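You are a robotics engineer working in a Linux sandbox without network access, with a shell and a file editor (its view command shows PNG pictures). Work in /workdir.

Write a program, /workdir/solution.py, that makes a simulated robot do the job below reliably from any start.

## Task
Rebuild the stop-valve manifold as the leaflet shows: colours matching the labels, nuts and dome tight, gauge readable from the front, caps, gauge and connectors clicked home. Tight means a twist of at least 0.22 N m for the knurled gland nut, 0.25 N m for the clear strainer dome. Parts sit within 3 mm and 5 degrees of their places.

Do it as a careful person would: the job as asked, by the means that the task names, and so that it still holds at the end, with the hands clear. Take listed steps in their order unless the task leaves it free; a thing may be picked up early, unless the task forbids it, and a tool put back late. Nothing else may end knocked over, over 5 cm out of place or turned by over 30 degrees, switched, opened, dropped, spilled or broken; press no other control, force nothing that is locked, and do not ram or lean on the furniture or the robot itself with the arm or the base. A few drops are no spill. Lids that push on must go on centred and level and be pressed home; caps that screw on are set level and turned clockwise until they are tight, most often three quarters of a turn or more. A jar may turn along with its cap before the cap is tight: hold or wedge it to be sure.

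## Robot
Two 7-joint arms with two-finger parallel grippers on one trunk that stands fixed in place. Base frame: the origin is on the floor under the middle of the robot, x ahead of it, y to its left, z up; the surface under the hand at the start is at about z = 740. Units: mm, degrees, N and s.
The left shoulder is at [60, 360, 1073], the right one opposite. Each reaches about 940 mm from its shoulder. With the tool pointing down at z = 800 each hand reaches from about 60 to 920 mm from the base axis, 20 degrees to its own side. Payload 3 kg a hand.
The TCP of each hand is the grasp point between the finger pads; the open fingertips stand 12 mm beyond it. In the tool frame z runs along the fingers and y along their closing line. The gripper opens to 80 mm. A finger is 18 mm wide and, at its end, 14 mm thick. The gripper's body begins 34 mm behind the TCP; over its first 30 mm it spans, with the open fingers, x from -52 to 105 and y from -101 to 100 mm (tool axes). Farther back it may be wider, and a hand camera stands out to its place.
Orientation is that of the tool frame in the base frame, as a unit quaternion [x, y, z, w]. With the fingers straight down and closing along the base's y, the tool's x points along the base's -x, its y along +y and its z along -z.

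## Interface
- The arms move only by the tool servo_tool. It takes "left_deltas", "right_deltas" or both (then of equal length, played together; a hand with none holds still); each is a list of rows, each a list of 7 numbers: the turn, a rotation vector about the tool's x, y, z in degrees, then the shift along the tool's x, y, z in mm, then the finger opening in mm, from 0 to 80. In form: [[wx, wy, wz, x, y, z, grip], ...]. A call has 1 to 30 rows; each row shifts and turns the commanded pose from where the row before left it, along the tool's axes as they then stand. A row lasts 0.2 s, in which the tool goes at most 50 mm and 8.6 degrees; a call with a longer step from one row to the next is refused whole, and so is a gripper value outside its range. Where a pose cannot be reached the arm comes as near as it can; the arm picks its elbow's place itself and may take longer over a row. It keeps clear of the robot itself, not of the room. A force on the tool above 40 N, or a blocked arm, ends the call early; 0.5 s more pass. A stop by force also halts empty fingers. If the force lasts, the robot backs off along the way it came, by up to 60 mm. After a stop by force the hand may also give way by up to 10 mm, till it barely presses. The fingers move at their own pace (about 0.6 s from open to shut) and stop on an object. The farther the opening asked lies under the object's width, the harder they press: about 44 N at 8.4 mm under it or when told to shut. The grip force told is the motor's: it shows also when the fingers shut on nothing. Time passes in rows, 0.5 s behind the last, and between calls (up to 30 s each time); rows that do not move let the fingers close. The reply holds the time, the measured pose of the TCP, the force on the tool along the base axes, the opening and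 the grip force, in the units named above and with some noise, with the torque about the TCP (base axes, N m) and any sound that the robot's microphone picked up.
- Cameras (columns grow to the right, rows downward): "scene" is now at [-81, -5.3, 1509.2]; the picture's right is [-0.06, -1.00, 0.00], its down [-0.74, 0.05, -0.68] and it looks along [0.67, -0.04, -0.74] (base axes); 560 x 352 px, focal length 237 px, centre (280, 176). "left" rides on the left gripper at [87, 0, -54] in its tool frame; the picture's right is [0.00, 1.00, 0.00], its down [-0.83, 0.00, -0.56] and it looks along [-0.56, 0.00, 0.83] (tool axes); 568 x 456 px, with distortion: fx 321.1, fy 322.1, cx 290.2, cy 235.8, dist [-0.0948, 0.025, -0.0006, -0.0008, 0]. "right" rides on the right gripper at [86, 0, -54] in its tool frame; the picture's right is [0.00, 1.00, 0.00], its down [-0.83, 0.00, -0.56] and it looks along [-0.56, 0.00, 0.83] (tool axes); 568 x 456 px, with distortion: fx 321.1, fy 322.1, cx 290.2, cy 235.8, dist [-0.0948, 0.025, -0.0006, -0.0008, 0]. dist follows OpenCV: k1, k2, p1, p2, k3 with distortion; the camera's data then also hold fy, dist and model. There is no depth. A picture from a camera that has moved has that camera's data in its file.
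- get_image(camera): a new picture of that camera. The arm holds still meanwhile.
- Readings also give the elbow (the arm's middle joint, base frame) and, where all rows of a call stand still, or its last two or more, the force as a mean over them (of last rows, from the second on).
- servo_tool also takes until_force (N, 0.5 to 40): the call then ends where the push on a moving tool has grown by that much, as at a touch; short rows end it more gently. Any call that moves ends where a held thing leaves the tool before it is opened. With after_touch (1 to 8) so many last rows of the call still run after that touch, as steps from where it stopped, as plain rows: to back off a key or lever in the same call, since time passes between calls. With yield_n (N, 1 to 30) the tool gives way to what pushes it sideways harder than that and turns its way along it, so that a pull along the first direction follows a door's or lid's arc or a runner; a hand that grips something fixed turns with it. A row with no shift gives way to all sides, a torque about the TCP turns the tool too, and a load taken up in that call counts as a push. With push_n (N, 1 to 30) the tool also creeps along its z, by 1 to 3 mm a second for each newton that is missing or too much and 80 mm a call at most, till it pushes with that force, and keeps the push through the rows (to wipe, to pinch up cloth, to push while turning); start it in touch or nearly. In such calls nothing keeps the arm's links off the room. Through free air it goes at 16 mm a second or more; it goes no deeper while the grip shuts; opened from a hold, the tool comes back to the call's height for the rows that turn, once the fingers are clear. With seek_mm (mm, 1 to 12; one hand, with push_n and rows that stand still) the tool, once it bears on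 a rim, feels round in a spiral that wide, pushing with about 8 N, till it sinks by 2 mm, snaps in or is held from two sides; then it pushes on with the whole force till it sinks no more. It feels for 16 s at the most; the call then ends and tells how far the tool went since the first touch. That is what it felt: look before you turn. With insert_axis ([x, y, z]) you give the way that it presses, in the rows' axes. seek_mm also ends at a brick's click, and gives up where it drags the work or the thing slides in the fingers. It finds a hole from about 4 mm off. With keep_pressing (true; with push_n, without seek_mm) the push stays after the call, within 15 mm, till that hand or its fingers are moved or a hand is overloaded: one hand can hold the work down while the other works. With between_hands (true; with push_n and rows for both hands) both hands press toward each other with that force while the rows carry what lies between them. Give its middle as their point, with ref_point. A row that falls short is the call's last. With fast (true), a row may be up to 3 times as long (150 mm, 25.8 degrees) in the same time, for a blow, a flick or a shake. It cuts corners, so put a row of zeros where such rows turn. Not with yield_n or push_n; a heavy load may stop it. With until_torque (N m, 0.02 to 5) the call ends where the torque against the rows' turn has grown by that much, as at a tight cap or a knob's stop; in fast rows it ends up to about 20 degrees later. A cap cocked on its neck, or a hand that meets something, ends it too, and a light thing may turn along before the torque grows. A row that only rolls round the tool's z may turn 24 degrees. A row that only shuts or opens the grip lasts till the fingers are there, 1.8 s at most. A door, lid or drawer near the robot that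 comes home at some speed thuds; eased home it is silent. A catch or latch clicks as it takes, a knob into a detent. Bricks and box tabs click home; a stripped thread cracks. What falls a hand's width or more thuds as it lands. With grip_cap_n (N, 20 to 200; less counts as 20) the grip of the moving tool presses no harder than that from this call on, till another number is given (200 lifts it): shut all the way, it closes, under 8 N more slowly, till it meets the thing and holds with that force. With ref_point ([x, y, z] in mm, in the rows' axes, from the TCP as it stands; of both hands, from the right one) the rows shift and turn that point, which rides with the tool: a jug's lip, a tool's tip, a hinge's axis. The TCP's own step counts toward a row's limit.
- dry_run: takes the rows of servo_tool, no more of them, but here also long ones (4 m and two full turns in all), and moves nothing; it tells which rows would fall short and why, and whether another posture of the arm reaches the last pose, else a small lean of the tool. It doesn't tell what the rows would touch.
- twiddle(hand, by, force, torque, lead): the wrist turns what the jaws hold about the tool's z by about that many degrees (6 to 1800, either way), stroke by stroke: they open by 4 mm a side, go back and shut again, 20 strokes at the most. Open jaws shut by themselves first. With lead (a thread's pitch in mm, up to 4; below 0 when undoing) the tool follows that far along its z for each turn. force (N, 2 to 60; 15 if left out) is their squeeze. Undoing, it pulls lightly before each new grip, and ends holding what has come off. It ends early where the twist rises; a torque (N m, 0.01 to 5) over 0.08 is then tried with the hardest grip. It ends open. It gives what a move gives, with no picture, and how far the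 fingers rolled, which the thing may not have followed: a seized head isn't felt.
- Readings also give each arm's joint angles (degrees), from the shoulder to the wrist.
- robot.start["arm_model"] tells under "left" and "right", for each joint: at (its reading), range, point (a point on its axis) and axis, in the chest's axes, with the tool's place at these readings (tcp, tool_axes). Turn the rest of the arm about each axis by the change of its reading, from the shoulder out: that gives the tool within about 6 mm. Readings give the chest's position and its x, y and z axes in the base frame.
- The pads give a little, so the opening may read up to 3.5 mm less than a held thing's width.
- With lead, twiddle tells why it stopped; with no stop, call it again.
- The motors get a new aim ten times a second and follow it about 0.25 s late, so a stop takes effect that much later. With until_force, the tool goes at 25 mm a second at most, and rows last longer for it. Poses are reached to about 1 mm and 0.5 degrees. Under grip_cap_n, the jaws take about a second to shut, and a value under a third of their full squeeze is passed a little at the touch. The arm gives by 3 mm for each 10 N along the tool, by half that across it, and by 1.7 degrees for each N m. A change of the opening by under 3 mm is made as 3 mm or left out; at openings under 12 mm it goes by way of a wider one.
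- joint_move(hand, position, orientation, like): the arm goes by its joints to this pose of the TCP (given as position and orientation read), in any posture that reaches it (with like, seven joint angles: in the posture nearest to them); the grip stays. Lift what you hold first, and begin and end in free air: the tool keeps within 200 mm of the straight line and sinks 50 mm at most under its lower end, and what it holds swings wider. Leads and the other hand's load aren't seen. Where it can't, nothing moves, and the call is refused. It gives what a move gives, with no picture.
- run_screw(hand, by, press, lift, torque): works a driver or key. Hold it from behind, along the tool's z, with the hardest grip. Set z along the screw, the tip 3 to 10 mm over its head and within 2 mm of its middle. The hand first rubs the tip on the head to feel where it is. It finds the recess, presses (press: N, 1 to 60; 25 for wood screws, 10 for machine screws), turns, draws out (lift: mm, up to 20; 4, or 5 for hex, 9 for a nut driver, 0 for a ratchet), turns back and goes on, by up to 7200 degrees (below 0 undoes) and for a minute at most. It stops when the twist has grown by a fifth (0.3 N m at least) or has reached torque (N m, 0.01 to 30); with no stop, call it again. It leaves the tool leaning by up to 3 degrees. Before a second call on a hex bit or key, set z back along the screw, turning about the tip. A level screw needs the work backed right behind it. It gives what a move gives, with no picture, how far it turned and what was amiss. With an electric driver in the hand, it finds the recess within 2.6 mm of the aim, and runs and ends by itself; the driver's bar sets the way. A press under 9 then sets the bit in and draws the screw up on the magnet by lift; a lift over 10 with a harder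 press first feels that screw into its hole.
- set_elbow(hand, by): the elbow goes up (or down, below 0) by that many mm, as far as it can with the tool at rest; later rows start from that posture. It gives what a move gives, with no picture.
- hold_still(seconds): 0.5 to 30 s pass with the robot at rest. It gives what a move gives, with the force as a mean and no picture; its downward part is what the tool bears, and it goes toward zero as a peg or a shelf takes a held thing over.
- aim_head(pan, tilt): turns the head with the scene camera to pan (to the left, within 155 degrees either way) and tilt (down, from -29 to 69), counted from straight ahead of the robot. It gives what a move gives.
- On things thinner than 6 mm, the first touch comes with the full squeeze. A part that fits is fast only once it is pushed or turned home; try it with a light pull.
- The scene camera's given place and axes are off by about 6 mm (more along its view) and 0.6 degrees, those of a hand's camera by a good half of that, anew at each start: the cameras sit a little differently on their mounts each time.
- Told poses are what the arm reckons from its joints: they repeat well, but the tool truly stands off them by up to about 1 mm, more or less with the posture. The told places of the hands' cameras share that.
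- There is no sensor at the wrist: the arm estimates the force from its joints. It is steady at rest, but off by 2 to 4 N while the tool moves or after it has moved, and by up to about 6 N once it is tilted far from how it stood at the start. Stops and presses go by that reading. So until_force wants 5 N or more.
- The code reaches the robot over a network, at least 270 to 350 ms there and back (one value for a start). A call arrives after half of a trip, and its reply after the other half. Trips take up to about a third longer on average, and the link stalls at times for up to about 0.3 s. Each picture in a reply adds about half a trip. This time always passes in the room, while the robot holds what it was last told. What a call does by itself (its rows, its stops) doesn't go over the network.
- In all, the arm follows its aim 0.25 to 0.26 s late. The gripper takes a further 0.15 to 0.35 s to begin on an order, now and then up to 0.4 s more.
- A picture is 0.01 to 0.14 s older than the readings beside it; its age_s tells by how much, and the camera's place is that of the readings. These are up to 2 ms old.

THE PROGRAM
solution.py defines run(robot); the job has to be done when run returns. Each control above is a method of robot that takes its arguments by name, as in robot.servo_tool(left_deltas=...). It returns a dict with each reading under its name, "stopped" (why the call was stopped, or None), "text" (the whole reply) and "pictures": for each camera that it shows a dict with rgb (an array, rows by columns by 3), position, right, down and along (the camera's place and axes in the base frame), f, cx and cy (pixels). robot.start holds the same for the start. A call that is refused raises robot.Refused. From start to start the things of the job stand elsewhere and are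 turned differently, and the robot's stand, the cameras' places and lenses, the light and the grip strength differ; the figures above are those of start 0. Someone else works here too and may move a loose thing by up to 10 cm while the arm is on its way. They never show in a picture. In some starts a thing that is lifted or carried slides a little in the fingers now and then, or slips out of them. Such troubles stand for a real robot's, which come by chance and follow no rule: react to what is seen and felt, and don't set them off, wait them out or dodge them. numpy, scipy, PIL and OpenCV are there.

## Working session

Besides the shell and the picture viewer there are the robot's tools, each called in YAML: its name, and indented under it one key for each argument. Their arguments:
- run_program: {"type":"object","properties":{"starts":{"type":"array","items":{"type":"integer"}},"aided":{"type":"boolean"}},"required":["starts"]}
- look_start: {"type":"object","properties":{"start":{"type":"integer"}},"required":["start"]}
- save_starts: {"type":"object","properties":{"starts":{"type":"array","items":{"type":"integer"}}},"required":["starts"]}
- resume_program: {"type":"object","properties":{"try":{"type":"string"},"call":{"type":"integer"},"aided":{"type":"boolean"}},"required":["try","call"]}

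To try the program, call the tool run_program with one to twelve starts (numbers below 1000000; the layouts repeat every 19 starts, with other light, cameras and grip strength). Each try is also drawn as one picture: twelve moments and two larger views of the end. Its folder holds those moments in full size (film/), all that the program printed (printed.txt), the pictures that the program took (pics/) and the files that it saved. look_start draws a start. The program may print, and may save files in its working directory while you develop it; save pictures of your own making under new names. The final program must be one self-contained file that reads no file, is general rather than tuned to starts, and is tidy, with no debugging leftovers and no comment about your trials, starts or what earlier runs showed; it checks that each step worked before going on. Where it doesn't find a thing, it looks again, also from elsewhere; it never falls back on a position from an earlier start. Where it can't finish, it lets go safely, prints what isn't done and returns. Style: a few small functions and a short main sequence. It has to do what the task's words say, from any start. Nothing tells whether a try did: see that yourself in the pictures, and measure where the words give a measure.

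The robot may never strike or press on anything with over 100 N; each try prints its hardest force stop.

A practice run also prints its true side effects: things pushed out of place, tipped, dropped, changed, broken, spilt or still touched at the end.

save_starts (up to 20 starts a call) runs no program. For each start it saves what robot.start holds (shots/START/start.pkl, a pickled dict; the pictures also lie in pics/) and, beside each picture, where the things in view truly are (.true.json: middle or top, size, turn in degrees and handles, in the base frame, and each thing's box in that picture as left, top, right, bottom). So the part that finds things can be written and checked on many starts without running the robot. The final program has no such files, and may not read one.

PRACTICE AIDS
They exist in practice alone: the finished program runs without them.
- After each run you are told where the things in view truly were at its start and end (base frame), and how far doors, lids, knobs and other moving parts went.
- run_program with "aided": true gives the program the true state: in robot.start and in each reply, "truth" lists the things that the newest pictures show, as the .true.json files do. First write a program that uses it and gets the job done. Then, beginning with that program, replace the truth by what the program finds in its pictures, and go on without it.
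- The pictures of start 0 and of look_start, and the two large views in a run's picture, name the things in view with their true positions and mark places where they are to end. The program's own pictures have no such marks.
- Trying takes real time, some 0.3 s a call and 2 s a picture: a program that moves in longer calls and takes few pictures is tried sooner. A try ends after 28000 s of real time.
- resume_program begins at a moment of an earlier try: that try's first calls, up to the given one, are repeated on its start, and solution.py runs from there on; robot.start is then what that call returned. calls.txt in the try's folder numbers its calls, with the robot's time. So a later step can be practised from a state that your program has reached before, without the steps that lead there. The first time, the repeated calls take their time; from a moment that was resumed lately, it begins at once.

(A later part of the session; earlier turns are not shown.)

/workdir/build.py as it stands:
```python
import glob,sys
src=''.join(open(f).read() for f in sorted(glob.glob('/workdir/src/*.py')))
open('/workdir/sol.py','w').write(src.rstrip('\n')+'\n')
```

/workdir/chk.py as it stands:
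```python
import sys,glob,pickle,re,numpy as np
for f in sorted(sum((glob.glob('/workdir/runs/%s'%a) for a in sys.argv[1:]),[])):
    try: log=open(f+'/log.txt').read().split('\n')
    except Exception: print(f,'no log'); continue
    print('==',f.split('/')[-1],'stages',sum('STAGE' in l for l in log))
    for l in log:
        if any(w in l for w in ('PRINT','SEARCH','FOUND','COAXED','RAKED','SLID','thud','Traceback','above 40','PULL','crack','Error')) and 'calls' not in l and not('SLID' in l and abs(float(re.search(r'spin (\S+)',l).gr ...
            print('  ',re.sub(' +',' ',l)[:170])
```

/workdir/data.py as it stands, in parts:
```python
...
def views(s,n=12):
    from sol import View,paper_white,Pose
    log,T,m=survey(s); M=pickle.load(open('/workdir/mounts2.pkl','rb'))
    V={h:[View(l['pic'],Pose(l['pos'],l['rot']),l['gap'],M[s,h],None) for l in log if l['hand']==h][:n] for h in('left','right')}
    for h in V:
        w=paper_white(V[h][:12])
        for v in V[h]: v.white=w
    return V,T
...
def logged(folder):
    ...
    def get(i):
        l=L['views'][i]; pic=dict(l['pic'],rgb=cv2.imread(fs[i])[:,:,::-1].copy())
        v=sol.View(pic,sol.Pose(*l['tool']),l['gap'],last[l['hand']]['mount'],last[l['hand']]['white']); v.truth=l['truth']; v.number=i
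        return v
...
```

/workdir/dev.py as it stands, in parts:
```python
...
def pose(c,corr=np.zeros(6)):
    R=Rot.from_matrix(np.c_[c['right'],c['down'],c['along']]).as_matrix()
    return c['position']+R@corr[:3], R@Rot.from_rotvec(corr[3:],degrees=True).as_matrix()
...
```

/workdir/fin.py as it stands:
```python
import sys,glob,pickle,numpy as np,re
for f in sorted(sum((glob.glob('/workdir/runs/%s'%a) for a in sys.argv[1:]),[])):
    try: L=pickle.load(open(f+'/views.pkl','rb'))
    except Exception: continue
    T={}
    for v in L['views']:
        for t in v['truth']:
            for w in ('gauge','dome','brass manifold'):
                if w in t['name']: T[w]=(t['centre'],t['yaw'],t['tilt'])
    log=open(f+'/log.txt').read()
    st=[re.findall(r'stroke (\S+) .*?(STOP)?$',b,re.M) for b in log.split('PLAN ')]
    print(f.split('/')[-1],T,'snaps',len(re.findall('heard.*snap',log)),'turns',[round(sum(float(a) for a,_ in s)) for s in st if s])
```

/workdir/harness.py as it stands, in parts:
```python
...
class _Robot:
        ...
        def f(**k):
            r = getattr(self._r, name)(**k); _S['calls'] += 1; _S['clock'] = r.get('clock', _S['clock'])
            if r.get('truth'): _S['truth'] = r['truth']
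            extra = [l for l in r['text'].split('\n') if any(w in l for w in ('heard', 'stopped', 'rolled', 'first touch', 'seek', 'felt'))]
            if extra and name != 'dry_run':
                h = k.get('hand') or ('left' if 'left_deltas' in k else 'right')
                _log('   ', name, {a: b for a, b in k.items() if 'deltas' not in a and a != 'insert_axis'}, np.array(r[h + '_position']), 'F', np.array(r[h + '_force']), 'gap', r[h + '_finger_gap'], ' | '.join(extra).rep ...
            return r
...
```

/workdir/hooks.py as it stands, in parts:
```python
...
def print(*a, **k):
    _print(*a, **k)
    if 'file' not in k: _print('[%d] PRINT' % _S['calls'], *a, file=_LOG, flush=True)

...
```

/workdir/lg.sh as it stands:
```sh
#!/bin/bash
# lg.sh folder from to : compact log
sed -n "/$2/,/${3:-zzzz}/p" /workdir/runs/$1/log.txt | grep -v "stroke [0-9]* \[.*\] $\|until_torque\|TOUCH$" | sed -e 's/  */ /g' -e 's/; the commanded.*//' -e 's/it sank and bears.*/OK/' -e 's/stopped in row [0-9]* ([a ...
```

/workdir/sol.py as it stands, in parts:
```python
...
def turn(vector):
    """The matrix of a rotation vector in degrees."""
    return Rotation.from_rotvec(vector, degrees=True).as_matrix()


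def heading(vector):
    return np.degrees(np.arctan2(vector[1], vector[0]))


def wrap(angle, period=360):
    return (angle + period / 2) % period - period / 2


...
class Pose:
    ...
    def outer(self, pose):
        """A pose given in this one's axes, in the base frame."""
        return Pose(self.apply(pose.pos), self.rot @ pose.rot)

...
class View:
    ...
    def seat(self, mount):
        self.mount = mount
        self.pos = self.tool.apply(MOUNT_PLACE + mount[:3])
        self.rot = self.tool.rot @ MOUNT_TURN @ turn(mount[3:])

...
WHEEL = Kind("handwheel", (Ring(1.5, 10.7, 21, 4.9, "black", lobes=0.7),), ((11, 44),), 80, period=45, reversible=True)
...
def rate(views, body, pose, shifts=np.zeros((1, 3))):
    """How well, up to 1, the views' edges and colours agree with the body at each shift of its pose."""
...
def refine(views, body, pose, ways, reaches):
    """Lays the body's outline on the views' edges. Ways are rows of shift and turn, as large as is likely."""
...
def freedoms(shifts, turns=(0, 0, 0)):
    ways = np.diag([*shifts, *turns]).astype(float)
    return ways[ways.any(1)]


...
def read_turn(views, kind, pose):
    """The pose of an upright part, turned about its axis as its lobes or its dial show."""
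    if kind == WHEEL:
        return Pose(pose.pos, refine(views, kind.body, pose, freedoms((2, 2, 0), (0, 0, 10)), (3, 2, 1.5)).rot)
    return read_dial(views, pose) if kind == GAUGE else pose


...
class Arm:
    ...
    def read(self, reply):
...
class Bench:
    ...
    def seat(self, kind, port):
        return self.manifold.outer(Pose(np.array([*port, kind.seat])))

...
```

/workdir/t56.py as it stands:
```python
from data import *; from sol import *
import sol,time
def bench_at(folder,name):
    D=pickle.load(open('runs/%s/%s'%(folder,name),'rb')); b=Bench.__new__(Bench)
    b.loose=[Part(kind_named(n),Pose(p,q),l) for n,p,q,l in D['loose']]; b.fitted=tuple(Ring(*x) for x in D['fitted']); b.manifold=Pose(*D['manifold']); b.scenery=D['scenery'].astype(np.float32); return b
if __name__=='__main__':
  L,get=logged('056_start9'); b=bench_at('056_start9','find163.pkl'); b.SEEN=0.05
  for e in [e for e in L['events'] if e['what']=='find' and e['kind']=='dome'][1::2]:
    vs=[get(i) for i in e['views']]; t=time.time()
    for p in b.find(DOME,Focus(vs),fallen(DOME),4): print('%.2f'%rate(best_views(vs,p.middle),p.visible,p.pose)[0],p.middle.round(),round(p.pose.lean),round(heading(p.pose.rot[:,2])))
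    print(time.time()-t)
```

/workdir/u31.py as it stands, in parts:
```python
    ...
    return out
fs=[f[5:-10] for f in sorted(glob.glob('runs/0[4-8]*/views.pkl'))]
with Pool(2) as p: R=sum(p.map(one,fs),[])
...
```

run_program:
  starts: [328,330,211,214,306]
  aided: true

```text
start 328: the program ran to its end; ended at 1264 s after 619 calls; force stops 0; side effects: none; picture: runs/087_start328/film.png
truly, at the start (base frame, mm): red valve cartridge middle [717.0, -358.0, 767.0], turned 178.0 degrees; black handwheel middle [415.0, -230.0, 746.0], turned -88.0 degrees; blue valve cartridge middle [752.0, 195.0, 767.0], turned -8.0 degrees; black handwheel middle [647.0, -288.0, 746.0], turned -9.0 degrees; green valve cartridge middle [474.0, 9.0, 767.0], turned 71.0 degrees; black handwheel middle [486.0, -219.0, 746.0], turned -164.0 degrees; orange sealing ring middle [755.0, -274.0, 744.0], turned 89.0 degrees; gauze strainer middle [473.0, 73.0, 768.0], turned -53.0 degrees; knurled gland nut middle [535.0, 186.0, 747.0], turned -99.0 degrees; red index cap middle [494.0, -64.0, 747.0], turned -76.0 degrees; white hose connector middle [731.0, -25.0, 771.0], turned -90.0 degrees; knurled gland nut middle [603.0, 170.0, 747.0], turned -87.0 degrees; blue index cap middle [504.0, -126.0, 747.0], turned 179.0 degrees; white hose connector middle [732.0, -75.0, 771.0], turned -90.0 degrees; knurled gland nut middle [667.0, 173.0, 747.0], turned -88.0 degrees; green index cap middle [522.0, 5.0, 747.0], turned -86.0 degrees
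truly, at the end (base frame, mm): black handwheel middle [650.0, -127.0, 826.0], turned -90.0 degrees; blue valve cartridge middle [650.0, -127.0, 813.0], turned 23.0 degrees; black handwheel middle [650.0, -193.0, 826.0], turned -45.0 degrees; green valve cartridge middle [650.0, -193.0, 813.0], turned 42.0 degrees; black handwheel middle [650.0, -62.0, 826.0], turned -135.0 degrees; orange sealing ring middle [649.0, 68.0, 790.0], turned 17.0 degrees; gauze strainer middle [649.0, 69.0, 814.0], turned -68.0 degrees; knurled gland nut middle [650.0, -61.0, 803.0], turned 154.0 degrees; red index cap middle [650.0, -61.0, 839.0], turned -77.0 degrees; white hose connector middle [592.0, -61.0, 789.0], turned -119.0 degrees; knurled gland nut middle [650.0, -127.0, 803.0], turned -164.0 degrees; blue index cap middle [650.0, -127.0, 839.0], turned 179.0 degrees; white hose connector middle [592.0, -127.0, 789.0], turned -89.0 degrees; knurled gland nut middle [650.0, -193.0, 803.0], turned -161.0 degrees; green index cap middle [650.0, -193.0, 839.0], turned -70.0 degrees; white hose connector middle [592.0, -193.0, 789.0], turned 120.0 degrees
gland nut: it slipped out of the fingers
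gland nut: it is not where it was seen
calls 619 clock 1264.0 real 681

start 330: the program ran to its end; ended at 1143 s after 580 calls; force stops 0; side effects: none; picture: runs/087_start330/film.png
truly, at the start (base frame, mm): red valve cartridge middle [802.0, 32.0, 767.0], turned -143.0 degrees; black handwheel middle [583.0, -192.0, 746.0], turned 0.0 degrees; blue valve cartridge middle [425.0, 294.0, 767.0], turned -147.0 degrees; black handwheel middle [454.0, 79.0, 746.0], turned 97.0 degrees; green valve cartridge middle [359.0, 155.0, 767.0], turned 46.0 degrees; black handwheel middle [674.0, -230.0, 746.0], turned -82.0 degrees; orange sealing ring middle [799.0, -190.0, 744.0], turned 1.0 degrees; gauze strainer middle [397.0, 211.0, 768.0], turned -140.0 degrees; knurled gland nut middle [483.0, 171.0, 747.0], turned -99.0 degrees; white hose connector middle [737.0, 54.0, 771.0], turned -88.0 degrees; knurled gland nut middle [549.0, 300.0, 747.0], turned 18.0 degrees; blue index cap middle [522.0, -75.0, 747.0], turned 54.0 degrees; white hose connector middle [739.0, 4.0, 771.0], turned -88.0 degrees; knurled gland nut middle [729.0, 272.0, 747.0], turned -86.0 degrees; green index cap middle [522.0, 52.0, 747.0], turned -105.0 degrees; white hose connector middle [741.0, -46.0, 771.0], turned -88.0 degrees
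truly, at the end (base frame, mm): red valve cartridge middle [649.0, 38.0, 813.0], turned -158.0 degrees; black handwheel middle [649.0, -27.0, 826.0], turned 45.0 degrees; blue valve cartridge middle [650.0, -28.0, 813.0], turned -157.0 degrees; black handwheel middle [649.0, 38.0, 826.0], turned 91.0 degrees; green valve cartridge middle [650.0, -94.0, 813.0], turned 16.0 degrees; black handwheel middle [649.0, -94.0, 826.0], turned -91.0 degrees; orange sealing ring middle [650.0, 168.0, 790.0], turned 17.0 degrees; gauze strainer middle [650.0, 168.0, 814.0], turned -124.0 degrees; knurled gland nut middle [649.0, 38.0, 803.0], turned -123.0 degrees; red index cap middle [649.0, 38.0, 839.0], turned -42.0 degrees; white hose connector middle [592.0, 38.0, 789.0], turned -118.0 degrees; knurled gland nut middle [649.0, -28.0, 803.0], turned -81.0 degrees; blue index cap middle [650.0, -28.0, 839.0], turned 28.0 degrees; white hose connector middle [591.0, -94.0, 789.0], turned 152.0 degrees; knurled gland nut middle [649.0, -94.0, 803.0], turned -109.0 degrees; white hose connector middle [591.0, -27.0, 789.0], turned -57.0 degrees
handwheel: it slipped out of the fingers
calls 580 clock 1142.6 real 637

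start 211: the program ran to its end; ended at 1287 s after 615 calls; force stops 0; side effects: none; picture: runs/087_start211/film.png
truly, at the start (base frame, mm): red valve cartridge middle [430.0, 124.0, 767.0], turned 92.0 degrees; black handwheel middle [490.0, -233.0, 746.0], turned 172.0 degrees; blue valve cartridge middle [791.0, 33.0, 767.0], turned -171.0 degrees; black handwheel middle [356.0, -227.0, 746.0], turned -38.0 degrees; green valve cartridge middle [797.0, 207.0, 767.0], turned 108.0 degrees; black handwheel middle [657.0, -356.0, 746.0], turned -87.0 degrees; orange sealing ring middle [737.0, -323.0, 744.0], turned -85.0 degrees; gauze strainer middle [470.0, -94.0, 768.0], turned 111.0 degrees; knurled gland nut middle [479.0, 154.0, 747.0], turned -97.0 degrees; red index cap middle [521.0, -63.0, 747.0], turned 106.0 degrees; white hose connector middle [735.0, -65.0, 771.0], turned -90.0 degrees; knurled gland nut middle [579.0, 177.0, 747.0], turned -94.0 degrees; blue index cap middle [482.0, -155.0, 747.0], turned -123.0 degrees; white hose connector middle [735.0, -115.0, 771.0], turned -90.0 degrees; knurled gland nut middle [659.0, 156.0, 747.0], turned -95.0 degrees; green index cap middle [506.0, 64.0, 747.0], turned 105.0 degrees
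truly, at the end (base frame, mm): black handwheel middle [649.0, -60.0, 826.0], turned 180.0 degrees; blue valve cartridge middle [648.0, -126.0, 813.0], turned 159.0 degrees; black handwheel middle [649.0, -126.0, 826.0], turned 0.0 degrees; green valve cartridge middle [648.0, -192.0, 813.0], turned 78.0 degrees; black handwheel middle [648.0, -192.0, 826.0], turned -90.0 degrees; orange sealing ring middle [649.0, 70.0, 790.0], turned -96.0 degrees; gauze strainer middle [649.0, 70.0, 814.0], turned 127.0 degrees; knurled gland nut middle [649.0, -60.0, 803.0], turned -112.0 degrees; red index cap middle [649.0, -60.0, 839.0], turned 76.0 degrees; white hose connector middle [591.0, -60.0, 789.0], turned 60.0 degrees; knurled gland nut middle [649.0, -126.0, 803.0], turned -121.0 degrees; blue index cap middle [648.0, -126.0, 839.0], turned -63.0 degrees; white hose connector middle [591.0, -126.0, 789.0], turned -75.0 degrees; knurled gland nut middle [649.0, -192.0, 803.0], turned -148.0 degrees; green index cap middle [648.0, -192.0, 839.0], turned 76.0 degrees; white hose connector middle [591.0, -192.0, 789.0], turned 166.0 degrees
gland nut: it slipped out of the fingers
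calls 615 clock 1286.6 real 705

start 214: the program ran to its end; ended at 1440 s after 669 calls; force stops 0; side effects: none; picture: runs/087_start214/film.png
truly, at the start (base frame, mm): red valve cartridge middle [716.0, -359.0, 767.0], turned 178.0 degrees; black handwheel middle [415.0, -231.0, 746.0], turned -88.0 degrees; blue valve cartridge middle [752.0, 195.0, 767.0], turned -8.0 degrees; black handwheel middle [647.0, -288.0, 746.0], turned -9.0 degrees; green valve cartridge middle [474.0, 9.0, 767.0], turned 71.0 degrees; black handwheel middle [486.0, -219.0, 746.0], turned -164.0 degrees; orange sealing ring middle [754.0, -274.0, 744.0], turned 89.0 degrees; gauze strainer middle [473.0, 73.0, 768.0], turned -53.0 degrees; knurled gland nut middle [535.0, 186.0, 747.0], turned -99.0 degrees; red index cap middle [494.0, -64.0, 747.0], turned -76.0 degrees; white hose connector middle [731.0, -25.0, 771.0], turned -90.0 degrees; knurled gland nut middle [603.0, 170.0, 747.0], turned -87.0 degrees; blue index cap middle [504.0, -126.0, 747.0], turned 179.0 degrees; white hose connector middle [732.0, -75.0, 771.0], turned -90.0 degrees; knurled gland nut middle [667.0, 173.0, 747.0], turned -88.0 degrees; green index cap middle [522.0, 5.0, 747.0], turned -86.0 degrees
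truly, at the end (base frame, mm): black handwheel middle [649.0, -128.0, 826.0], turned -90.0 degrees; black handwheel middle [649.0, -194.0, 826.0], turned 0.0 degrees; black handwheel middle [649.0, -62.0, 826.0], turned 180.0 degrees; orange sealing ring middle [648.0, 68.0, 790.0], turned 19.0 degrees; gauze strainer middle [648.0, 68.0, 814.0], turned -68.0 degrees; knurled gland nut middle [649.0, -128.0, 803.0], turned 161.0 degrees; red index cap middle [649.0, -61.0, 839.0], turned -59.0 degrees; white hose connector middle [591.0, -62.0, 789.0], turned 120.0 degrees; knurled gland nut middle [649.0, -62.0, 803.0], turned -91.0 degrees; blue index cap middle [649.0, -128.0, 839.0], turned 178.0 degrees; white hose connector middle [592.0, -128.0, 789.0], turned 120.0 degrees; knurled gland nut middle [649.0, -194.0, 803.0], turned -166.0 degrees; green index cap middle [650.0, -194.0, 839.0], turned -70.0 degrees; white hose connector middle [591.0, -194.0, 789.0], turned 135.0 degrees; clear strainer dome middle [649.0, 68.0, 821.0], turned -125.0 degrees; pressure gauge middle [649.0, 1.0, 793.0], turned -90.0 degrees
gland nut: it is not where it was seen
gauge: it slipped out of the fingers
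gauge: it is not where it was seen
gauge: the hand cannot bring it to its port
calls 669 clock 1440.2 real 795

start 306: the program ran to its end; ended at 1258 s after 626 calls; force stops 1, the hardest at 40 N; side effects: none; picture: runs/087_start306/film.png
truly, at the start (base frame, mm): red valve cartridge middle [430.0, 124.0, 767.0], turned 92.0 degrees; black handwheel middle [490.0, -234.0, 746.0], turned 172.0 degrees; blue valve cartridge middle [791.0, 33.0, 767.0], turned -171.0 degrees; black handwheel middle [356.0, -227.0, 746.0], turned -38.0 degrees; green valve cartridge middle [797.0, 207.0, 767.0], turned 108.0 degrees; black handwheel middle [657.0, -356.0, 746.0], turned -88.0 degrees; orange sealing ring middle [737.0, -324.0, 744.0], turned -85.0 degrees; gauze strainer middle [470.0, -94.0, 768.0], turned 111.0 degrees; knurled gland nut middle [479.0, 154.0, 747.0], turned -97.0 degrees; red index cap middle [521.0, -63.0, 747.0], turned 106.0 degrees; white hose connector middle [735.0, -65.0, 771.0], turned -90.0 degrees; knurled gland nut middle [579.0, 177.0, 747.0], turned -94.0 degrees; blue index cap middle [482.0, -155.0, 747.0], turned -123.0 degrees; white hose connector middle [735.0, -115.0, 771.0], turned -90.0 degrees; knurled gland nut middle [659.0, 156.0, 747.0], turned -95.0 degrees; green index cap middle [506.0, 63.0, 747.0], turned 105.0 degrees
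truly, at the end (base frame, mm): black handwheel middle [650.0, -194.0, 826.0], turned 134.0 degrees; blue valve cartridge middle [650.0, -129.0, 813.0], turned 159.0 degrees; black handwheel middle [650.0, -62.0, 826.0], turned -90.0 degrees; green valve cartridge middle [650.0, -195.0, 813.0], turned 78.0 degrees; black handwheel middle [649.0, -129.0, 826.0], turned 46.0 degrees; orange sealing ring middle [650.0, 67.0, 790.0], turned -99.0 degrees; gauze strainer middle [649.0, 67.0, 814.0], turned 129.0 degrees; knurled gland nut middle [650.0, -63.0, 803.0], turned -127.0 degrees; red index cap middle [650.0, -63.0, 839.0], turned 136.0 degrees; white hose connector middle [592.0, -63.0, 789.0], turned -120.0 degrees; knurled gland nut middle [650.0, -129.0, 803.0], turned -163.0 degrees; blue index cap middle [650.0, -129.0, 839.0], turned -168.0 degrees; white hose connector middle [592.0, -129.0, 789.0], turned 120.0 degrees; knurled gland nut middle [650.0, -195.0, 803.0], turned -146.0 degrees; green index cap middle [650.0, -195.0, 839.0], turned 77.0 degrees; white hose connector middle [592.0, -194.0, 789.0], turned 166.0 degrees
handwheel: it slipped out of the fingers
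handwheel: it slipped out of the fingers
calls 626 clock 1257.7 real 722
```

```bash
cd /workdir && python3 chk.py '087_*' | cut -c1-230; python3 fin.py '087_*'; grep -c "PLAN handwheel" runs/087_*/log.txt; grep -n -B8 -A6 "force on the tool\|above 40\|overload" runs/087_start306/log.txt | cut -c1-260 | head -60
```

```text
== 087_start211 stages 1
   [68] inhand #28 r 0.25 SLID [ 0.4 -0. 0.6] [0.6 0. ] spin -0 r 0.42
   [108] inhand #40 r 0.37 SLID [ 0.2 -0. 0.9] [0.1 0. ] spin 0 r 0.48
   [124] PRINT gland nut: it slipped out of the fingers
   [125] SEARCH gland nut [479.2 154.8 828.3]
   [137] FOUND [480.5 152. 746.8] lean 0 err [ 0.5 0. -0.2] #49
   [312] PULL False
   [336] inhand #81 r 0.07 SLID [-0.3 -0. 2.1] [0.4 0. ] spin -3 r 0.47
   [357] inhand #87 r 0.31 SLID [ 0.2 -0. -1.1] [0.5 0. ] spin -0 r 0.46
== 087_start214 stages 3
   [67] inhand #28 r 0.08 SLID [ 0.5 -0. 2.3] [0.9 0. ] spin 0 r 0.44
   [180] inhand #51 r 0.25 SLID [-0.8 0. -0.6] [0.5 0. ] spin 0 r 0.43
   [221] PRINT gland nut: it is not where it was seen
   [221] SEARCH gland nut [665.4 172.8 747.1]
   [233] FOUND [567.4 192.7 747.1] lean 0 err [-0.6 -0.3 0.1] #58
   [337] inhand #80 r 0.28 SLID [ 0.4 0. -1.1] [0.1 0. ] spin -0 r 0.36
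   [357] inhand #86 r 0.14 SLID [0.4 0. 0.8] [1. 0.] spin 0 r 0.33
   [433] COAXED (array([651.4, 69. , 802.8]), 16) [650.3 68.9 789.5] lean 0 False
   [511] PRINT gauge: it slipped out of the fingers
   [512] SEARCH gauge [ 732.2 -189.4 849.2]
   [523] FOUND [ 722.2 -194.2 774.1] lean 48 #122
   [543] PRINT gauge: it is not where it was seen
   [543] SEARCH gauge [ 441.7 -124.5 761.2]
   [556] FOUND [ 433.6 -145.7 756.1] lean 61 err [-0.4 1.3 1.1] #132
   [578] PRINT gauge: the hand cannot bring it to its port
== 087_start306 stages 1
   [270] PRINT handwheel: it slipped out of the fingers
   [270] SEARCH handwheel [ 356.3 -226.9 842.3]
   [285] FOUND [ 356.2 -226.2 745.3] lean 0 err [ 0.2 -0.2 -0.7] #64
   [316] servo_tool {} [ 581.5 -174.2 900.5] F [-0.2 -0.9 -0.7] gap 0.0 heard: thud | stopped in row 5 (left hand): the held thing left the tool; the commanded pose is now t
   [316] PRINT handwheel: it slipped out of the fingers
   [316] SEARCH handwheel [ 581.2 -173.8 890.6]
   [330] FOUND [ 553.5 -191.2 752.8] lean 0 err [-0.5 -0.2 -1.2] #78
   [344] inhand #83 r 0.32 SLID [-0.2 -0. -0.5] [0. 0.] spin -1 r 0.42
== 087_start328 stages 1
   [123] PRINT gland nut: it slipped out of the fingers
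   [124] SEARCH gland nut [601.8 169.6 860.5]
   [135] FOUND [610.8 185.1 747.1] lean 0 err [-0.2 0.1 0.1] #49
   [256] PRINT gland nut: it is not where it was seen
   [256] SEARCH gland nut [ 390.9 -110.8 747.4]
   [274] FOUND [309.4 -69.8 746.9] lean 0 err [-0.6 0.2 -0.1] #69
== 087_start330 stages 0
   [272] servo_tool {} [509.5 65.9 882.3] F [-0.2 0. -0.5] gap 0.0 heard: thud | stopped in row 3 (right hand): the held thing left the tool; the commanded pose is now the m
   [272] PRINT handwheel: it slipped out of the fingers
   [272] SEARCH handwheel [509.6 66.1 873.4]
   [284] FOUND [474.9 75.8 745. ] lean 0 err [-0.1 -0.2 -1. ] #64
   [338] inhand #81 r 0.56 SLID [ 0. -0. -0.] [ 0. -0.] spin 3 r 0.56
087_start211 {'dome': ([856.0, 197.0, 767.0], -93.0, 0)} snaps 7 turns [1109, 1122, 1125, 1099]
087_start214 {'dome': ([649.0, 68.0, 821.0], -125.0, 0), 'gauge': ([649.0, 1.0, 793.0], -90.0, 0), 'brass manifold': ([619.0, -62.0, 773.0], -90.0, 0)} snaps 7 turns [1117, 1113, 1137, 1104]
087_start306 {'dome': ([391.0, -51.0, 767.0], -78.0, 0), 'gauge': ([736.0, -230.0, 768.0], -90.0, 0), 'brass manifold': ([621.0, -63.0, 773.0], -90.0, 0)} snaps 7 turns [1120, 1109, 1121, 1101]
087_start328 {'dome': ([834.0, 180.0, 767.0], -76.0, 0)} snaps 7 turns [1102, 1119, 1128, 1095]
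087_start330 {'dome': ([650.0, 168.0, 821.0], -113.0, 0), 'gauge': ([744.0, -111.0, 768.0], -88.0, 0)} snaps 7 turns [1128, 1121, 1154, 1094]
runs/087_start211/log.txt:4
runs/087_start214/log.txt:3
runs/087_start306/log.txt:5
runs/087_start328/log.txt:3
runs/087_start330/log.txt:4
257-[607]   seen #142 [ 736.1 -165.3  747.4] lean 0 spin 0 rate 0.52 last 0.52 err [144.1 -37.3 -17.2]
258-[609]   seen #143 [ 736.1 -165.   747.1] lean 0 spin 0 rate 0.54 last 0.49 err [144.1 -37.  -17.5]
259-[611]   seen #144 [ 736.2 -165.1  747.2] lean 0 spin 0 rate 0.52 last 0.41 err [144.2 -37.1 -17.4]
260-[612]   held [ 0.1  0.  43.6] [-0.1  0. ] gap 10.6 J [5, 50, 13, 88, -14, 44, -126]
261-[618]   inhand #146 r 0.37 
262-[618]   port [ 591.8 -194.5  739.8] moved [-0.2  0.2  0.2] yaw -0.16 rate 0.40
263-[621]     servo_tool {'until_force': 6} [ 591.3 -194.6  819.5] F [ 0.5 -1.7 -0.4] gap 10.6 stopped in row 6 (right hand): TOUCH
264-[621]   sink 6 short 12.1 side [-0.5 -0. ] yaw 45 tilt 0.2
265:[623]     servo_tool {'until_force': 28} [ 592.4 -194.1  807.8] F [-2.1  0.9  7.3] gap 10.6 heard: snap | stopped in row 13 (right hand): the force on the tool passed its limit at 40 N (the readings are from after the stop); the commanded pose is now the m
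266-[623]   sink 28 short 0.4 side [0.8 0.6] yaw 45 tilt 0.5
267-[626] PRINT calls 626 clock 1257.7 real 722
```

```bash
cd /workdir && W=170 ./lg.sh 087_start211 "PLAN handwheel" "PLAN red cap" | grep -v "seen #" | head -40; python3 - <<'E'
import re
s=open('/workdir/u31.py').read().replace("runs/0[4-8]*/","runs/087*/"); exec(s)
E
```

```text
[283] PLAN handwheel (0, 0) [ 490.3 -234. 738.6] lean 0 left yaw -30 tilt 0 h 11 c2 t=582 cpu 1s J3 [-26, 49]
[292] held [ 0.4 0. 14.2] [0.3 0. ] gap 42.8 J [47, 59, 9, 76, -10, 47, 29]
[297] inhand #69 r 0.45 SLID [-0. 0. -0.] [-0. 0.] spin -1 r 0.44
[297] port [649.5 -60.7 740. ] moved [ 0.2 -0. 0. ] yaw -0.51 rate 0.33
[300] sink 6 short 0.3 side [ 0.4 -0.4] yaw -22 tilt -0.5
[303] port [649.4 -61.2 740. ] moved [-0.1 -0.5 0. ] yaw -0.52 rate 0.39
[303] INSPECT #70 handwheel rise 1.0 rate 0.40 [False, False] err [-0.6 -0.2 -0.6] 
[303] PLAN handwheel (0, 0) [649.4 -61.2 821. ] lean 0 left yaw -45 tilt 0 h 11 c2 t=626 cpu 0s J3 [7, 37]
[311] held [ 1.2 0. 14.8] [-0.2 0. ] gap 42.7 J [28, 48, 10, 82, -10, 50, -4]
[312] PULL False
[317] inhand #75 r 0.56 SLID [ 0. 0. -0.] [0. 0.] spin 0 r 0.56
[317] port [649.3 -61. 740.4] moved [-0.1 0.2 0.3] yaw -0.56 rate 0.31
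[320] sink 6 short 0.5 side [ 0.8 -0.1] yaw -31 tilt -0.1
[323] port [649.3 -61.1 740.4] moved [-0. -0. 0.] yaw -0.46 rate 0.39
[323] INSPECT #76 handwheel rise 1.0 rate 0.57 [False, False] err [-0.7 -0.1 -0.3] 
[323] PLAN handwheel (0, -66) [ 356.1 -227.3 738.8] lean 0 left yaw -75 tilt 0 h 11 c2 t=663 cpu 1s J3 [8, 37]
[331] held [ 0.9 0. 14.1] [-0. 0.] gap 42.7 J [48, 48, 16, 99, -21, 36, 1]
[336] inhand #81 r 0.07 SLID [-0.3 -0. 2.1] [0.4 0. ] spin -3 r 0.47
[336] port [ 649.2 -126.9 740.3] moved [ 0.5 0.1 -0.1] yaw -0.62 rate 0.40
[339] sink 6 short 0.2 side [0. 0.3] yaw -35 tilt -0.2
[342] port [ 649.2 -127.3 740.3] moved [-0. -0.3 0. ] yaw -0.62 rate 0.47
[342] INSPECT #82 handwheel rise -0.5 rate 0.54 [False, False] err [ 0.2 -0.3 -0.4] 
[342] PLAN handwheel (0, -132) [ 657.3 -356.6 739.1] lean 0 right yaw 75 tilt 0 h 11 c3 t=701 cpu 0s J3 [10, 37]
[352] held [ 0.5 0. 14.3] [-0.1 0. ] gap 42.8 J [-37, 49, 37, 111, -48, 38, -44]
[357] inhand #87 r 0.31 SLID [ 0.2 -0. -1.1] [0.5 0. ] spin -0 r 0.46
[357] port [ 649.1 -192.9 740.1] moved [ 0.6 0.4 -0.2] yaw -0.36 rate 0.39
[360] sink 6 short 0.6 side [0.3 0.2] yaw 72 tilt -0.2
[363] port [ 649.2 -193.1 740.1] moved [ 0.2 -0.3 0. ] yaw -0.23 rate 0.50
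[363] INSPECT #88 handwheel rise 0.0 rate 0.48 [False, False] err [ 1.2 -0.1 -0.5] 
[363] PLAN red cap (0, 0) [520. -63.2 739.3] lean 0 left yaw -0 tilt 0 h 12 c3 t=744 cpu 1s J3 [-19, 50]
16 measured abs pct [ 0.5  1.6  7.3 11.8]
16 true abs [ 0.5  0.9  8.4 14.5] err [0.6 1.1 2.  2.7]
087_start211 70 meas -11.8 true -14.5 r 0.35 0.48
```

```bash
cd /workdir && cat > u32.py <<'E'
from t56 import *
from multiprocessing import Pool
cv2.setNumThreads(1)
def three(views,pose):
    ways=freedoms((2,2,0),(0,0,10))
    fits=[refine(views,WHEEL.body,Pose(pose.pos,pose.rot@turn([0,0,y])),ways,(3,2,1.5)) for y in (0,-15,15)]
    return max(fits,key=lambda f:rate(views,WHEEL.body,f)[0])
def one(f):
    try: L,get=logged(f)
    except Exception: return []
    out=[]
    for e in L['events']:
        if e['what']=='inspect' and e['kind']=='handwheel' and len(e['views'])==1:
            v=get(e['views'][0]); m=Pose(*e['pose']); seat=m.outer(Pose(np.array([*e['port'],WHEEL.seat])))
            T=[t for t in v.truth if 'wheel' in t['name'] and norm(t['centre'][:2]-seat.pos[:2])<5]
            if not T: continue
            row=[]
            for off in (0,6,14,21):
                p=Pose(seat.pos,turn([0,0,T[0]['yaw']+off]))
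                row+=[wrap(heading(q.rot[:,0])-T[0]['yaw'],45) for q in (read_turn([v],WHEEL,p),three([v],p))]
            out.append(row)
    return out
fs=[f[5:-10] for f in sorted(glob.glob('runs/0[4-8]*/views.pkl'))]
with Pool(2) as p: A=np.abs(sum(p.map(one,fs),[]))
print(len(A)); print(np.percentile(A,[50,90,97,100],axis=0).round(1))
E
python3 u32.py
```

```text
131
[[ 0.5  1.   0.6  0.7  1.6  1.  17.2  0.6]
 [ 1.1  2.7  1.4  1.5  3.4  2.9 21.5  1.4]
 [ 1.6  3.8  2.1  2.8  4.6  4.3 22.3  2.4]
 [ 2.7  5.5  2.8  7.3  8.   5.2 22.4  3.9]]
```

```bash
cd /workdir && python3 build.py && cp sol.py solution.py && python3 -m py_compile solution.py && md5sum solution.py && wc -l solution.py && grep -n -i "open(\|pickle\|truth\|debug\|trial\|\bstart [0-9]\|_log" solution.py; python3 -m pyflakes solution.py 2>&1 | head
```

```text
0f8963cec9bdb81b6979582987bcda64  solution.py
1759 solution.py
python3.13: No module named pyflakes
```

run_program:
  starts: [331,332,333,334,335]

```text
start 331: the program ran to its end; ended at 1324 s after 632 calls; force stops 1, the hardest at 40 N; side effects: none; picture: runs/088_start331/film.png
truly, at the start (base frame, mm): red valve cartridge middle [745.0, 156.0, 767.0], turned 175.0 degrees; black handwheel middle [521.0, -256.0, 746.0], turned 15.0 degrees; blue valve cartridge middle [940.0, 176.0, 767.0], turned -68.0 degrees; black handwheel middle [561.0, -343.0, 746.0], turned -35.0 degrees; green valve cartridge middle [848.0, 1.0, 767.0], turned 9.0 degrees; black handwheel middle [639.0, -375.0, 746.0], turned -105.0 degrees; orange sealing ring middle [789.0, -365.0, 744.0], turned -69.0 degrees; gauze strainer middle [806.0, 129.0, 768.0], turned -81.0 degrees; knurled gland nut middle [552.0, 92.0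, 747.0], turned -118.0 degrees; red index cap middle [541.0, -5.0, 747.0], turned -9.0 degrees; white hose connector middle [793.0, -93.0, 771.0], turned -92.0 degrees; knurled gland nut middle [652.0, 144.0, 747.0], turned -80.0 degrees; blue index cap middle [511.0, -55.0, 747.0], turned -78.0 degrees; white hose connector middle [791.0, -143.0, 771.0], turned -92.0 degrees; knurled gland nut middle [712.0, 109.0, 747.0], turned -97.0 degrees; green index cap middle [521.0, -105.0, 747.0], turned -17.0 degrees
truly, at the end (base frame, mm): red valve cartridge middle [701.0, -111.0, 813.0], turned 134.0 degrees; black handwheel middle [701.0, -178.0, 826.0], turned 46.0 degrees; blue valve cartridge middle [701.0, -178.0, 813.0], turned 141.0 degrees; black handwheel middle [701.0, -244.0, 826.0], turned 45.0 degrees; green valve cartridge middle [701.0, -244.0, 813.0], turned 175.0 degrees; black handwheel middle [701.0, -112.0, 826.0], turned -88.0 degrees; orange sealing ring middle [700.0, 18.0, 790.0], turned -95.0 degrees; gauze strainer middle [700.0, 19.0, 814.0], turned -96.0 degrees; knurled gland nut middle [700.0, -112.0, 803.0], turned -152.0 degrees; red index cap middle [701.0, -111.0, 839.0], turned -22.0 degrees; white hose connector middle [642.0, -112.0, 789.0], turned -122.0 degrees; knurled gland nut middle [700.0, -178.0, 803.0], turned -138.0 degrees; blue index cap middle [701.0, -178.0, 839.0], turned -123.0 degrees; white hose connector middle [642.0, -178.0, 789.0], turned -92.0 degrees; knurled gland nut middle [700.0, -244.0, 803.0], turned 139.0 degrees; green index cap middle [701.0, -244.0, 839.0], turned -32.0 degrees
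handwheel: it is not where it was seen

start 332: the program ran to its end; ended at 1179 s after 579 calls; force stops 0; side effects: none; picture: runs/088_start332/film.png
truly, at the start (base frame, mm): red valve cartridge middle [412.0, 51.0, 767.0], turned -151.0 degrees; black handwheel middle [395.0, -253.0, 746.0], turned 142.0 degrees; blue valve cartridge middle [803.0, -162.0, 767.0], turned -177.0 degrees; black handwheel middle [622.0, -336.0, 746.0], turned 91.0 degrees; green valve cartridge middle [472.0, 102.0, 767.0], turned -99.0 degrees; black handwheel middle [704.0, -297.0, 746.0], turned -25.0 degrees; orange sealing ring middle [792.0, -352.0, 744.0], turned -98.0 degrees; gauze strainer middle [880.0, 209.0, 768.0], turned 114.0 degrees; knurled gland nut middle [475.0, 177.0, 747.0], turned -44.0 degrees; red index cap middle [473.0, -54.0, 747.0], turned -111.0 degrees; white hose connector middle [748.0, -52.0, 771.0], turned -90.0 degrees; knurled gland nut middle [574.0, 172.0, 747.0], turned -97.0 degrees; blue index cap middle [511.0, -170.0, 747.0], turned -79.0 degrees; white hose connector middle [748.0, -102.0, 771.0], turned -90.0 degrees; knurled gland nut middle [652.0, 165.0, 747.0], turned -107.0 degrees; green index cap middle [475.0, -124.0, 747.0], turned -101.0 degrees
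truly, at the end (base frame, mm): black handwheel middle [650.0, -127.0, 826.0], turned 180.0 degrees; blue valve cartridge middle [650.0, -127.0, 813.0], turned -161.0 degrees; black handwheel middle [650.0, -62.0, 826.0], turned 135.0 degrees; green valve cartridge middle [650.0, -193.0, 813.0], turned 168.0 degrees; black handwheel middle [651.0, -193.0, 826.0], turned -44.0 degrees; orange sealing ring middle [650.0, 69.0, 790.0], turned -68.0 degrees; gauze strainer middle [649.0, 69.0, 814.0], turned 149.0 degrees; knurled gland nut middle [650.0, -61.0, 803.0], turned -73.0 degrees; red index cap middle [649.0, -61.0, 839.0], turned -95.0 degrees; white hose connector middle [592.0, -61.0, 789.0], turned -134.0 degrees; knurled gland nut middle [650.0, -127.0, 803.0], turned -123.0 degrees; blue index cap middle [650.0, -127.0, 839.0], turned -93.0 degrees; white hose connector middle [592.0, -127.0, 789.0], turned -74.0 degrees; knurled gland nut middle [650.0, -193.0, 803.0], turned -148.0 degrees; green index cap middle [650.0, -193.0, 839.0], turned -115.0 degrees; white hose connector middle [592.0, -193.0, 789.0], turned 166.0 degrees

start 333: the program ran to its end; ended at 1179 s after 588 calls; force stops 0; side effects: none; picture: runs/088_start333/film.png
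truly, at the start (base frame, mm): red valve cartridge middle [844.0, -141.0, 767.0], turned 1.0 degrees; black handwheel middle [541.0, -421.0, 746.0], turned -76.0 degrees; blue valve cartridge middle [849.0, 3.0, 767.0], turned -37.0 degrees; black handwheel middle [508.0, -326.0, 746.0], turned -75.0 degrees; green valve cartridge middle [844.0, -48.0, 767.0], turned 51.0 degrees; black handwheel middle [468.0, -173.0, 746.0], turned 73.0 degrees; orange sealing ring middle [638.0, -352.0, 744.0], turned -99.0 degrees; gauze strainer middle [586.0, 132.0, 768.0], turned 110.0 degrees; knurled gland nut middle [480.0, 31.0, 747.0], turned 17.0 degrees; red index cap middle [557.0, -115.0, 747.0], turned 86.0 degrees; white hose connector middle [788.0, -103.0, 771.0], turned -90.0 degrees; knurled gland nut middle [651.0, 116.0, 747.0], turned -70.0 degrees; blue index cap middle [567.0, -203.0, 747.0], turned -66.0 degrees; white hose connector middle [788.0, -153.0, 771.0], turned -90.0 degrees; knurled gland nut middle [737.0, 126.0, 747.0], turned -64.0 degrees; green index cap middle [553.0, 2.0, 747.0], turned -74.0 degrees
truly, at the end (base frame, mm): red valve cartridge middle [700.0, -112.0, 813.0], turned 1.0 degrees; black handwheel middle [701.0, -111.0, 826.0], turned -45.0 degrees; blue valve cartridge middle [700.0, -178.0, 813.0], turned -20.0 degrees; black handwheel middle [700.0, -244.0, 826.0], turned -45.0 degrees; green valve cartridge middle [700.0, -244.0, 813.0], turned 51.0 degrees; black handwheel middle [700.0, -177.0, 826.0], turned 89.0 degrees; orange sealing ring middle [700.0, 18.0, 790.0], turned -69.0 degrees; gauze strainer middle [701.0, 18.0, 814.0], turned 95.0 degrees; knurled gland nut middle [700.0, -112.0, 803.0], turned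 -22.0 degrees; red index cap middle [700.0, -112.0, 839.0], turned 86.0 degrees; white hose connector middle [642.0, -112.0, 789.0], turned 60.0 degrees; knurled gland nut middle [700.0, -178.0, 803.0], turned -65.0 degrees; blue index cap middle [700.0, -178.0, 839.0], turned -61.0 degrees; white hose connector middle [642.0, -178.0, 789.0], turned 105.0 degrees; knurled gland nut middle [700.0, -244.0, 803.0], turned -90.0 degrees; green index cap middle [700.0, -244.0, 839.0], turned -88.0 degrees

start 334: the program ran to its end; ended at 1185 s after 579 calls; force stops 0; side effects: none; picture: runs/088_start334/film.png
truly, at the start (base frame, mm): red valve cartridge middle [804.0, 58.0, 767.0], turned 80.0 degrees; black handwheel middle [448.0, -165.0, 746.0], turned -49.0 degrees; blue valve cartridge middle [443.0, 121.0, 767.0], turned 128.0 degrees; black handwheel middle [446.0, -235.0, 746.0], turned 1.0 degrees; green valve cartridge middle [715.0, 155.0, 767.0], turned -37.0 degrees; black handwheel middle [607.0, -377.0, 746.0], turned -95.0 degrees; orange sealing ring middle [686.0, -348.0, 744.0], turned -83.0 degrees; gauze strainer middle [440.0, 48.0, 768.0], turned 21.0 degrees; knurled gland nut middle [543.0, 142.0, 747.0], turned -17.0 degrees; white hose connector middle [736.0, -93.0, 771.0], turned -90.0 degrees; knurled gland nut middle [602.0, 125.0, 747.0], turned -90.0 degrees; white hose connector middle [735.0, -143.0, 771.0], turned -90.0 degrees; knurled gland nut middle [664.0, 131.0, 747.0], turned -88.0 degrees; white hose connector middle [735.0, -193.0, 771.0], turned -90.0 degrees; clear strainer dome middle [778.0, 139.0, 767.0], turned -88.0 degrees; pressure gauge middle [735.0, -258.0, 768.0], turned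 -90.0 degrees
truly, at the end (base frame, mm): red valve cartridge middle [649.0, -111.0, 813.0], turned 53.0 degrees; black handwheel middle [649.0, -110.0, 826.0], turned -44.0 degrees; blue valve cartridge middle [650.0, -177.0, 813.0], turned 98.0 degrees; black handwheel middle [650.0, -243.0, 826.0], turned 46.0 degrees; green valve cartridge middle [649.0, -243.0, 813.0], turned -51.0 degrees; black handwheel middle [650.0, -177.0, 826.0], turned -44.0 degrees; orange sealing ring middle [648.0, 19.0, 790.0], turned -114.0 degrees; gauze strainer middle [649.0, 19.0, 814.0], turned 7.0 degrees; knurled gland nut middle [649.0, -177.0, 803.0], turned -65.0 degrees; red index cap middle [649.0, -111.0, 839.0], turned -110.0 degrees; white hose connector middle [591.0, -111.0, 789.0], turned 60.0 degrees; knurled gland nut middle [649.0, -111.0, 803.0], turned -113.0 degrees; blue index cap middle [650.0, -177.0, 839.0], turned -86.0 degrees; white hose connector middle [591.0, -177.0, 789.0], turned 75.0 degrees; knurled gland nut middle [650.0, -243.0, 803.0], turned -128.0 degrees; green index cap middle [649.0, -243.0, 839.0], turned -120.0 degrees

start 335: the program ran to its end; ended at 1314 s after 620 calls; force stops 1, the hardest at 40 N; side effects: none; picture: runs/088_start335/film.png
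truly, at the start (base frame, mm): red valve cartridge middle [466.0, -100.0, 767.0], turned -101.0 degrees; black handwheel middle [480.0, -261.0, 746.0], turned -168.0 degrees; blue valve cartridge middle [789.0, 78.0, 767.0], turned 25.0 degrees; black handwheel middle [428.0, -22.0, 746.0], turned 63.0 degrees; green valve cartridge middle [676.0, -283.0, 767.0], turned 8.0 degrees; black handwheel middle [564.0, -283.0, 746.0], turned 117.0 degrees; orange sealing ring middle [734.0, -279.0, 744.0], turned -79.0 degrees; gauze strainer middle [858.0, 258.0, 768.0], turned -104.0 degrees; knurled gland nut middle [403.0, 124.0, 747.0], turned -51.0 degrees; red index cap middle [505.0, -26.0, 747.0], turned -68.0 degrees; white hose connector middle [748.0, -2.0, 771.0], turned -90.0 degrees; knurled gland nut middle [509.0, 191.0, 747.0], turned -105.0 degrees; blue index cap middle [483.0, 21.0, 747.0], turned 168.0 degrees; white hose connector middle [748.0, -52.0, 771.0], turned -90.0 degrees; knurled gland nut middle [597.0, 248.0, 747.0], turned -104.0 degrees; green index cap middle [517.0, 69.0, 747.0], turned 118.0 degrees
truly, at the end (base frame, mm): red valve cartridge middle [650.0, -12.0, 813.0], turned -86.0 degrees; black handwheel middle [650.0, -78.0, 826.0], turned -136.0 degrees; blue valve cartridge middle [650.0, -77.0, 813.0], turned 13.0 degrees; black handwheel middle [650.0, -11.0, 826.0], turned 45.0 degrees; green valve cartridge middle [649.0, -143.0, 813.0], turned 23.0 degrees; black handwheel middle [650.0, -143.0, 826.0], turned 134.0 degrees; orange sealing ring middle [650.0, 119.0, 790.0], turned -65.0 degrees; gauze strainer middle [650.0, 119.0, 814.0], turned -43.0 degrees; knurled gland nut middle [650.0, -11.0, 803.0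], turned -92.0 degrees; red index cap middle [650.0, -12.0, 839.0], turned -53.0 degrees; white hose connector middle [592.0, -11.0, 789.0], turned -120.0 degrees; knurled gland nut middle [649.0, -77.0, 803.0], turned -102.0 degrees; blue index cap middle [650.0, -77.0, 839.0], turned 151.0 degrees; white hose connector middle [591.0, -77.0, 789.0], turned 135.0 degrees; knurled gland nut middle [649.0, -143.0, 803.0], turned 124.0 degrees; green index cap middle [649.0, -143.0, 839.0], turned -48.0 degrees
green cap: it is not where it was seen
```

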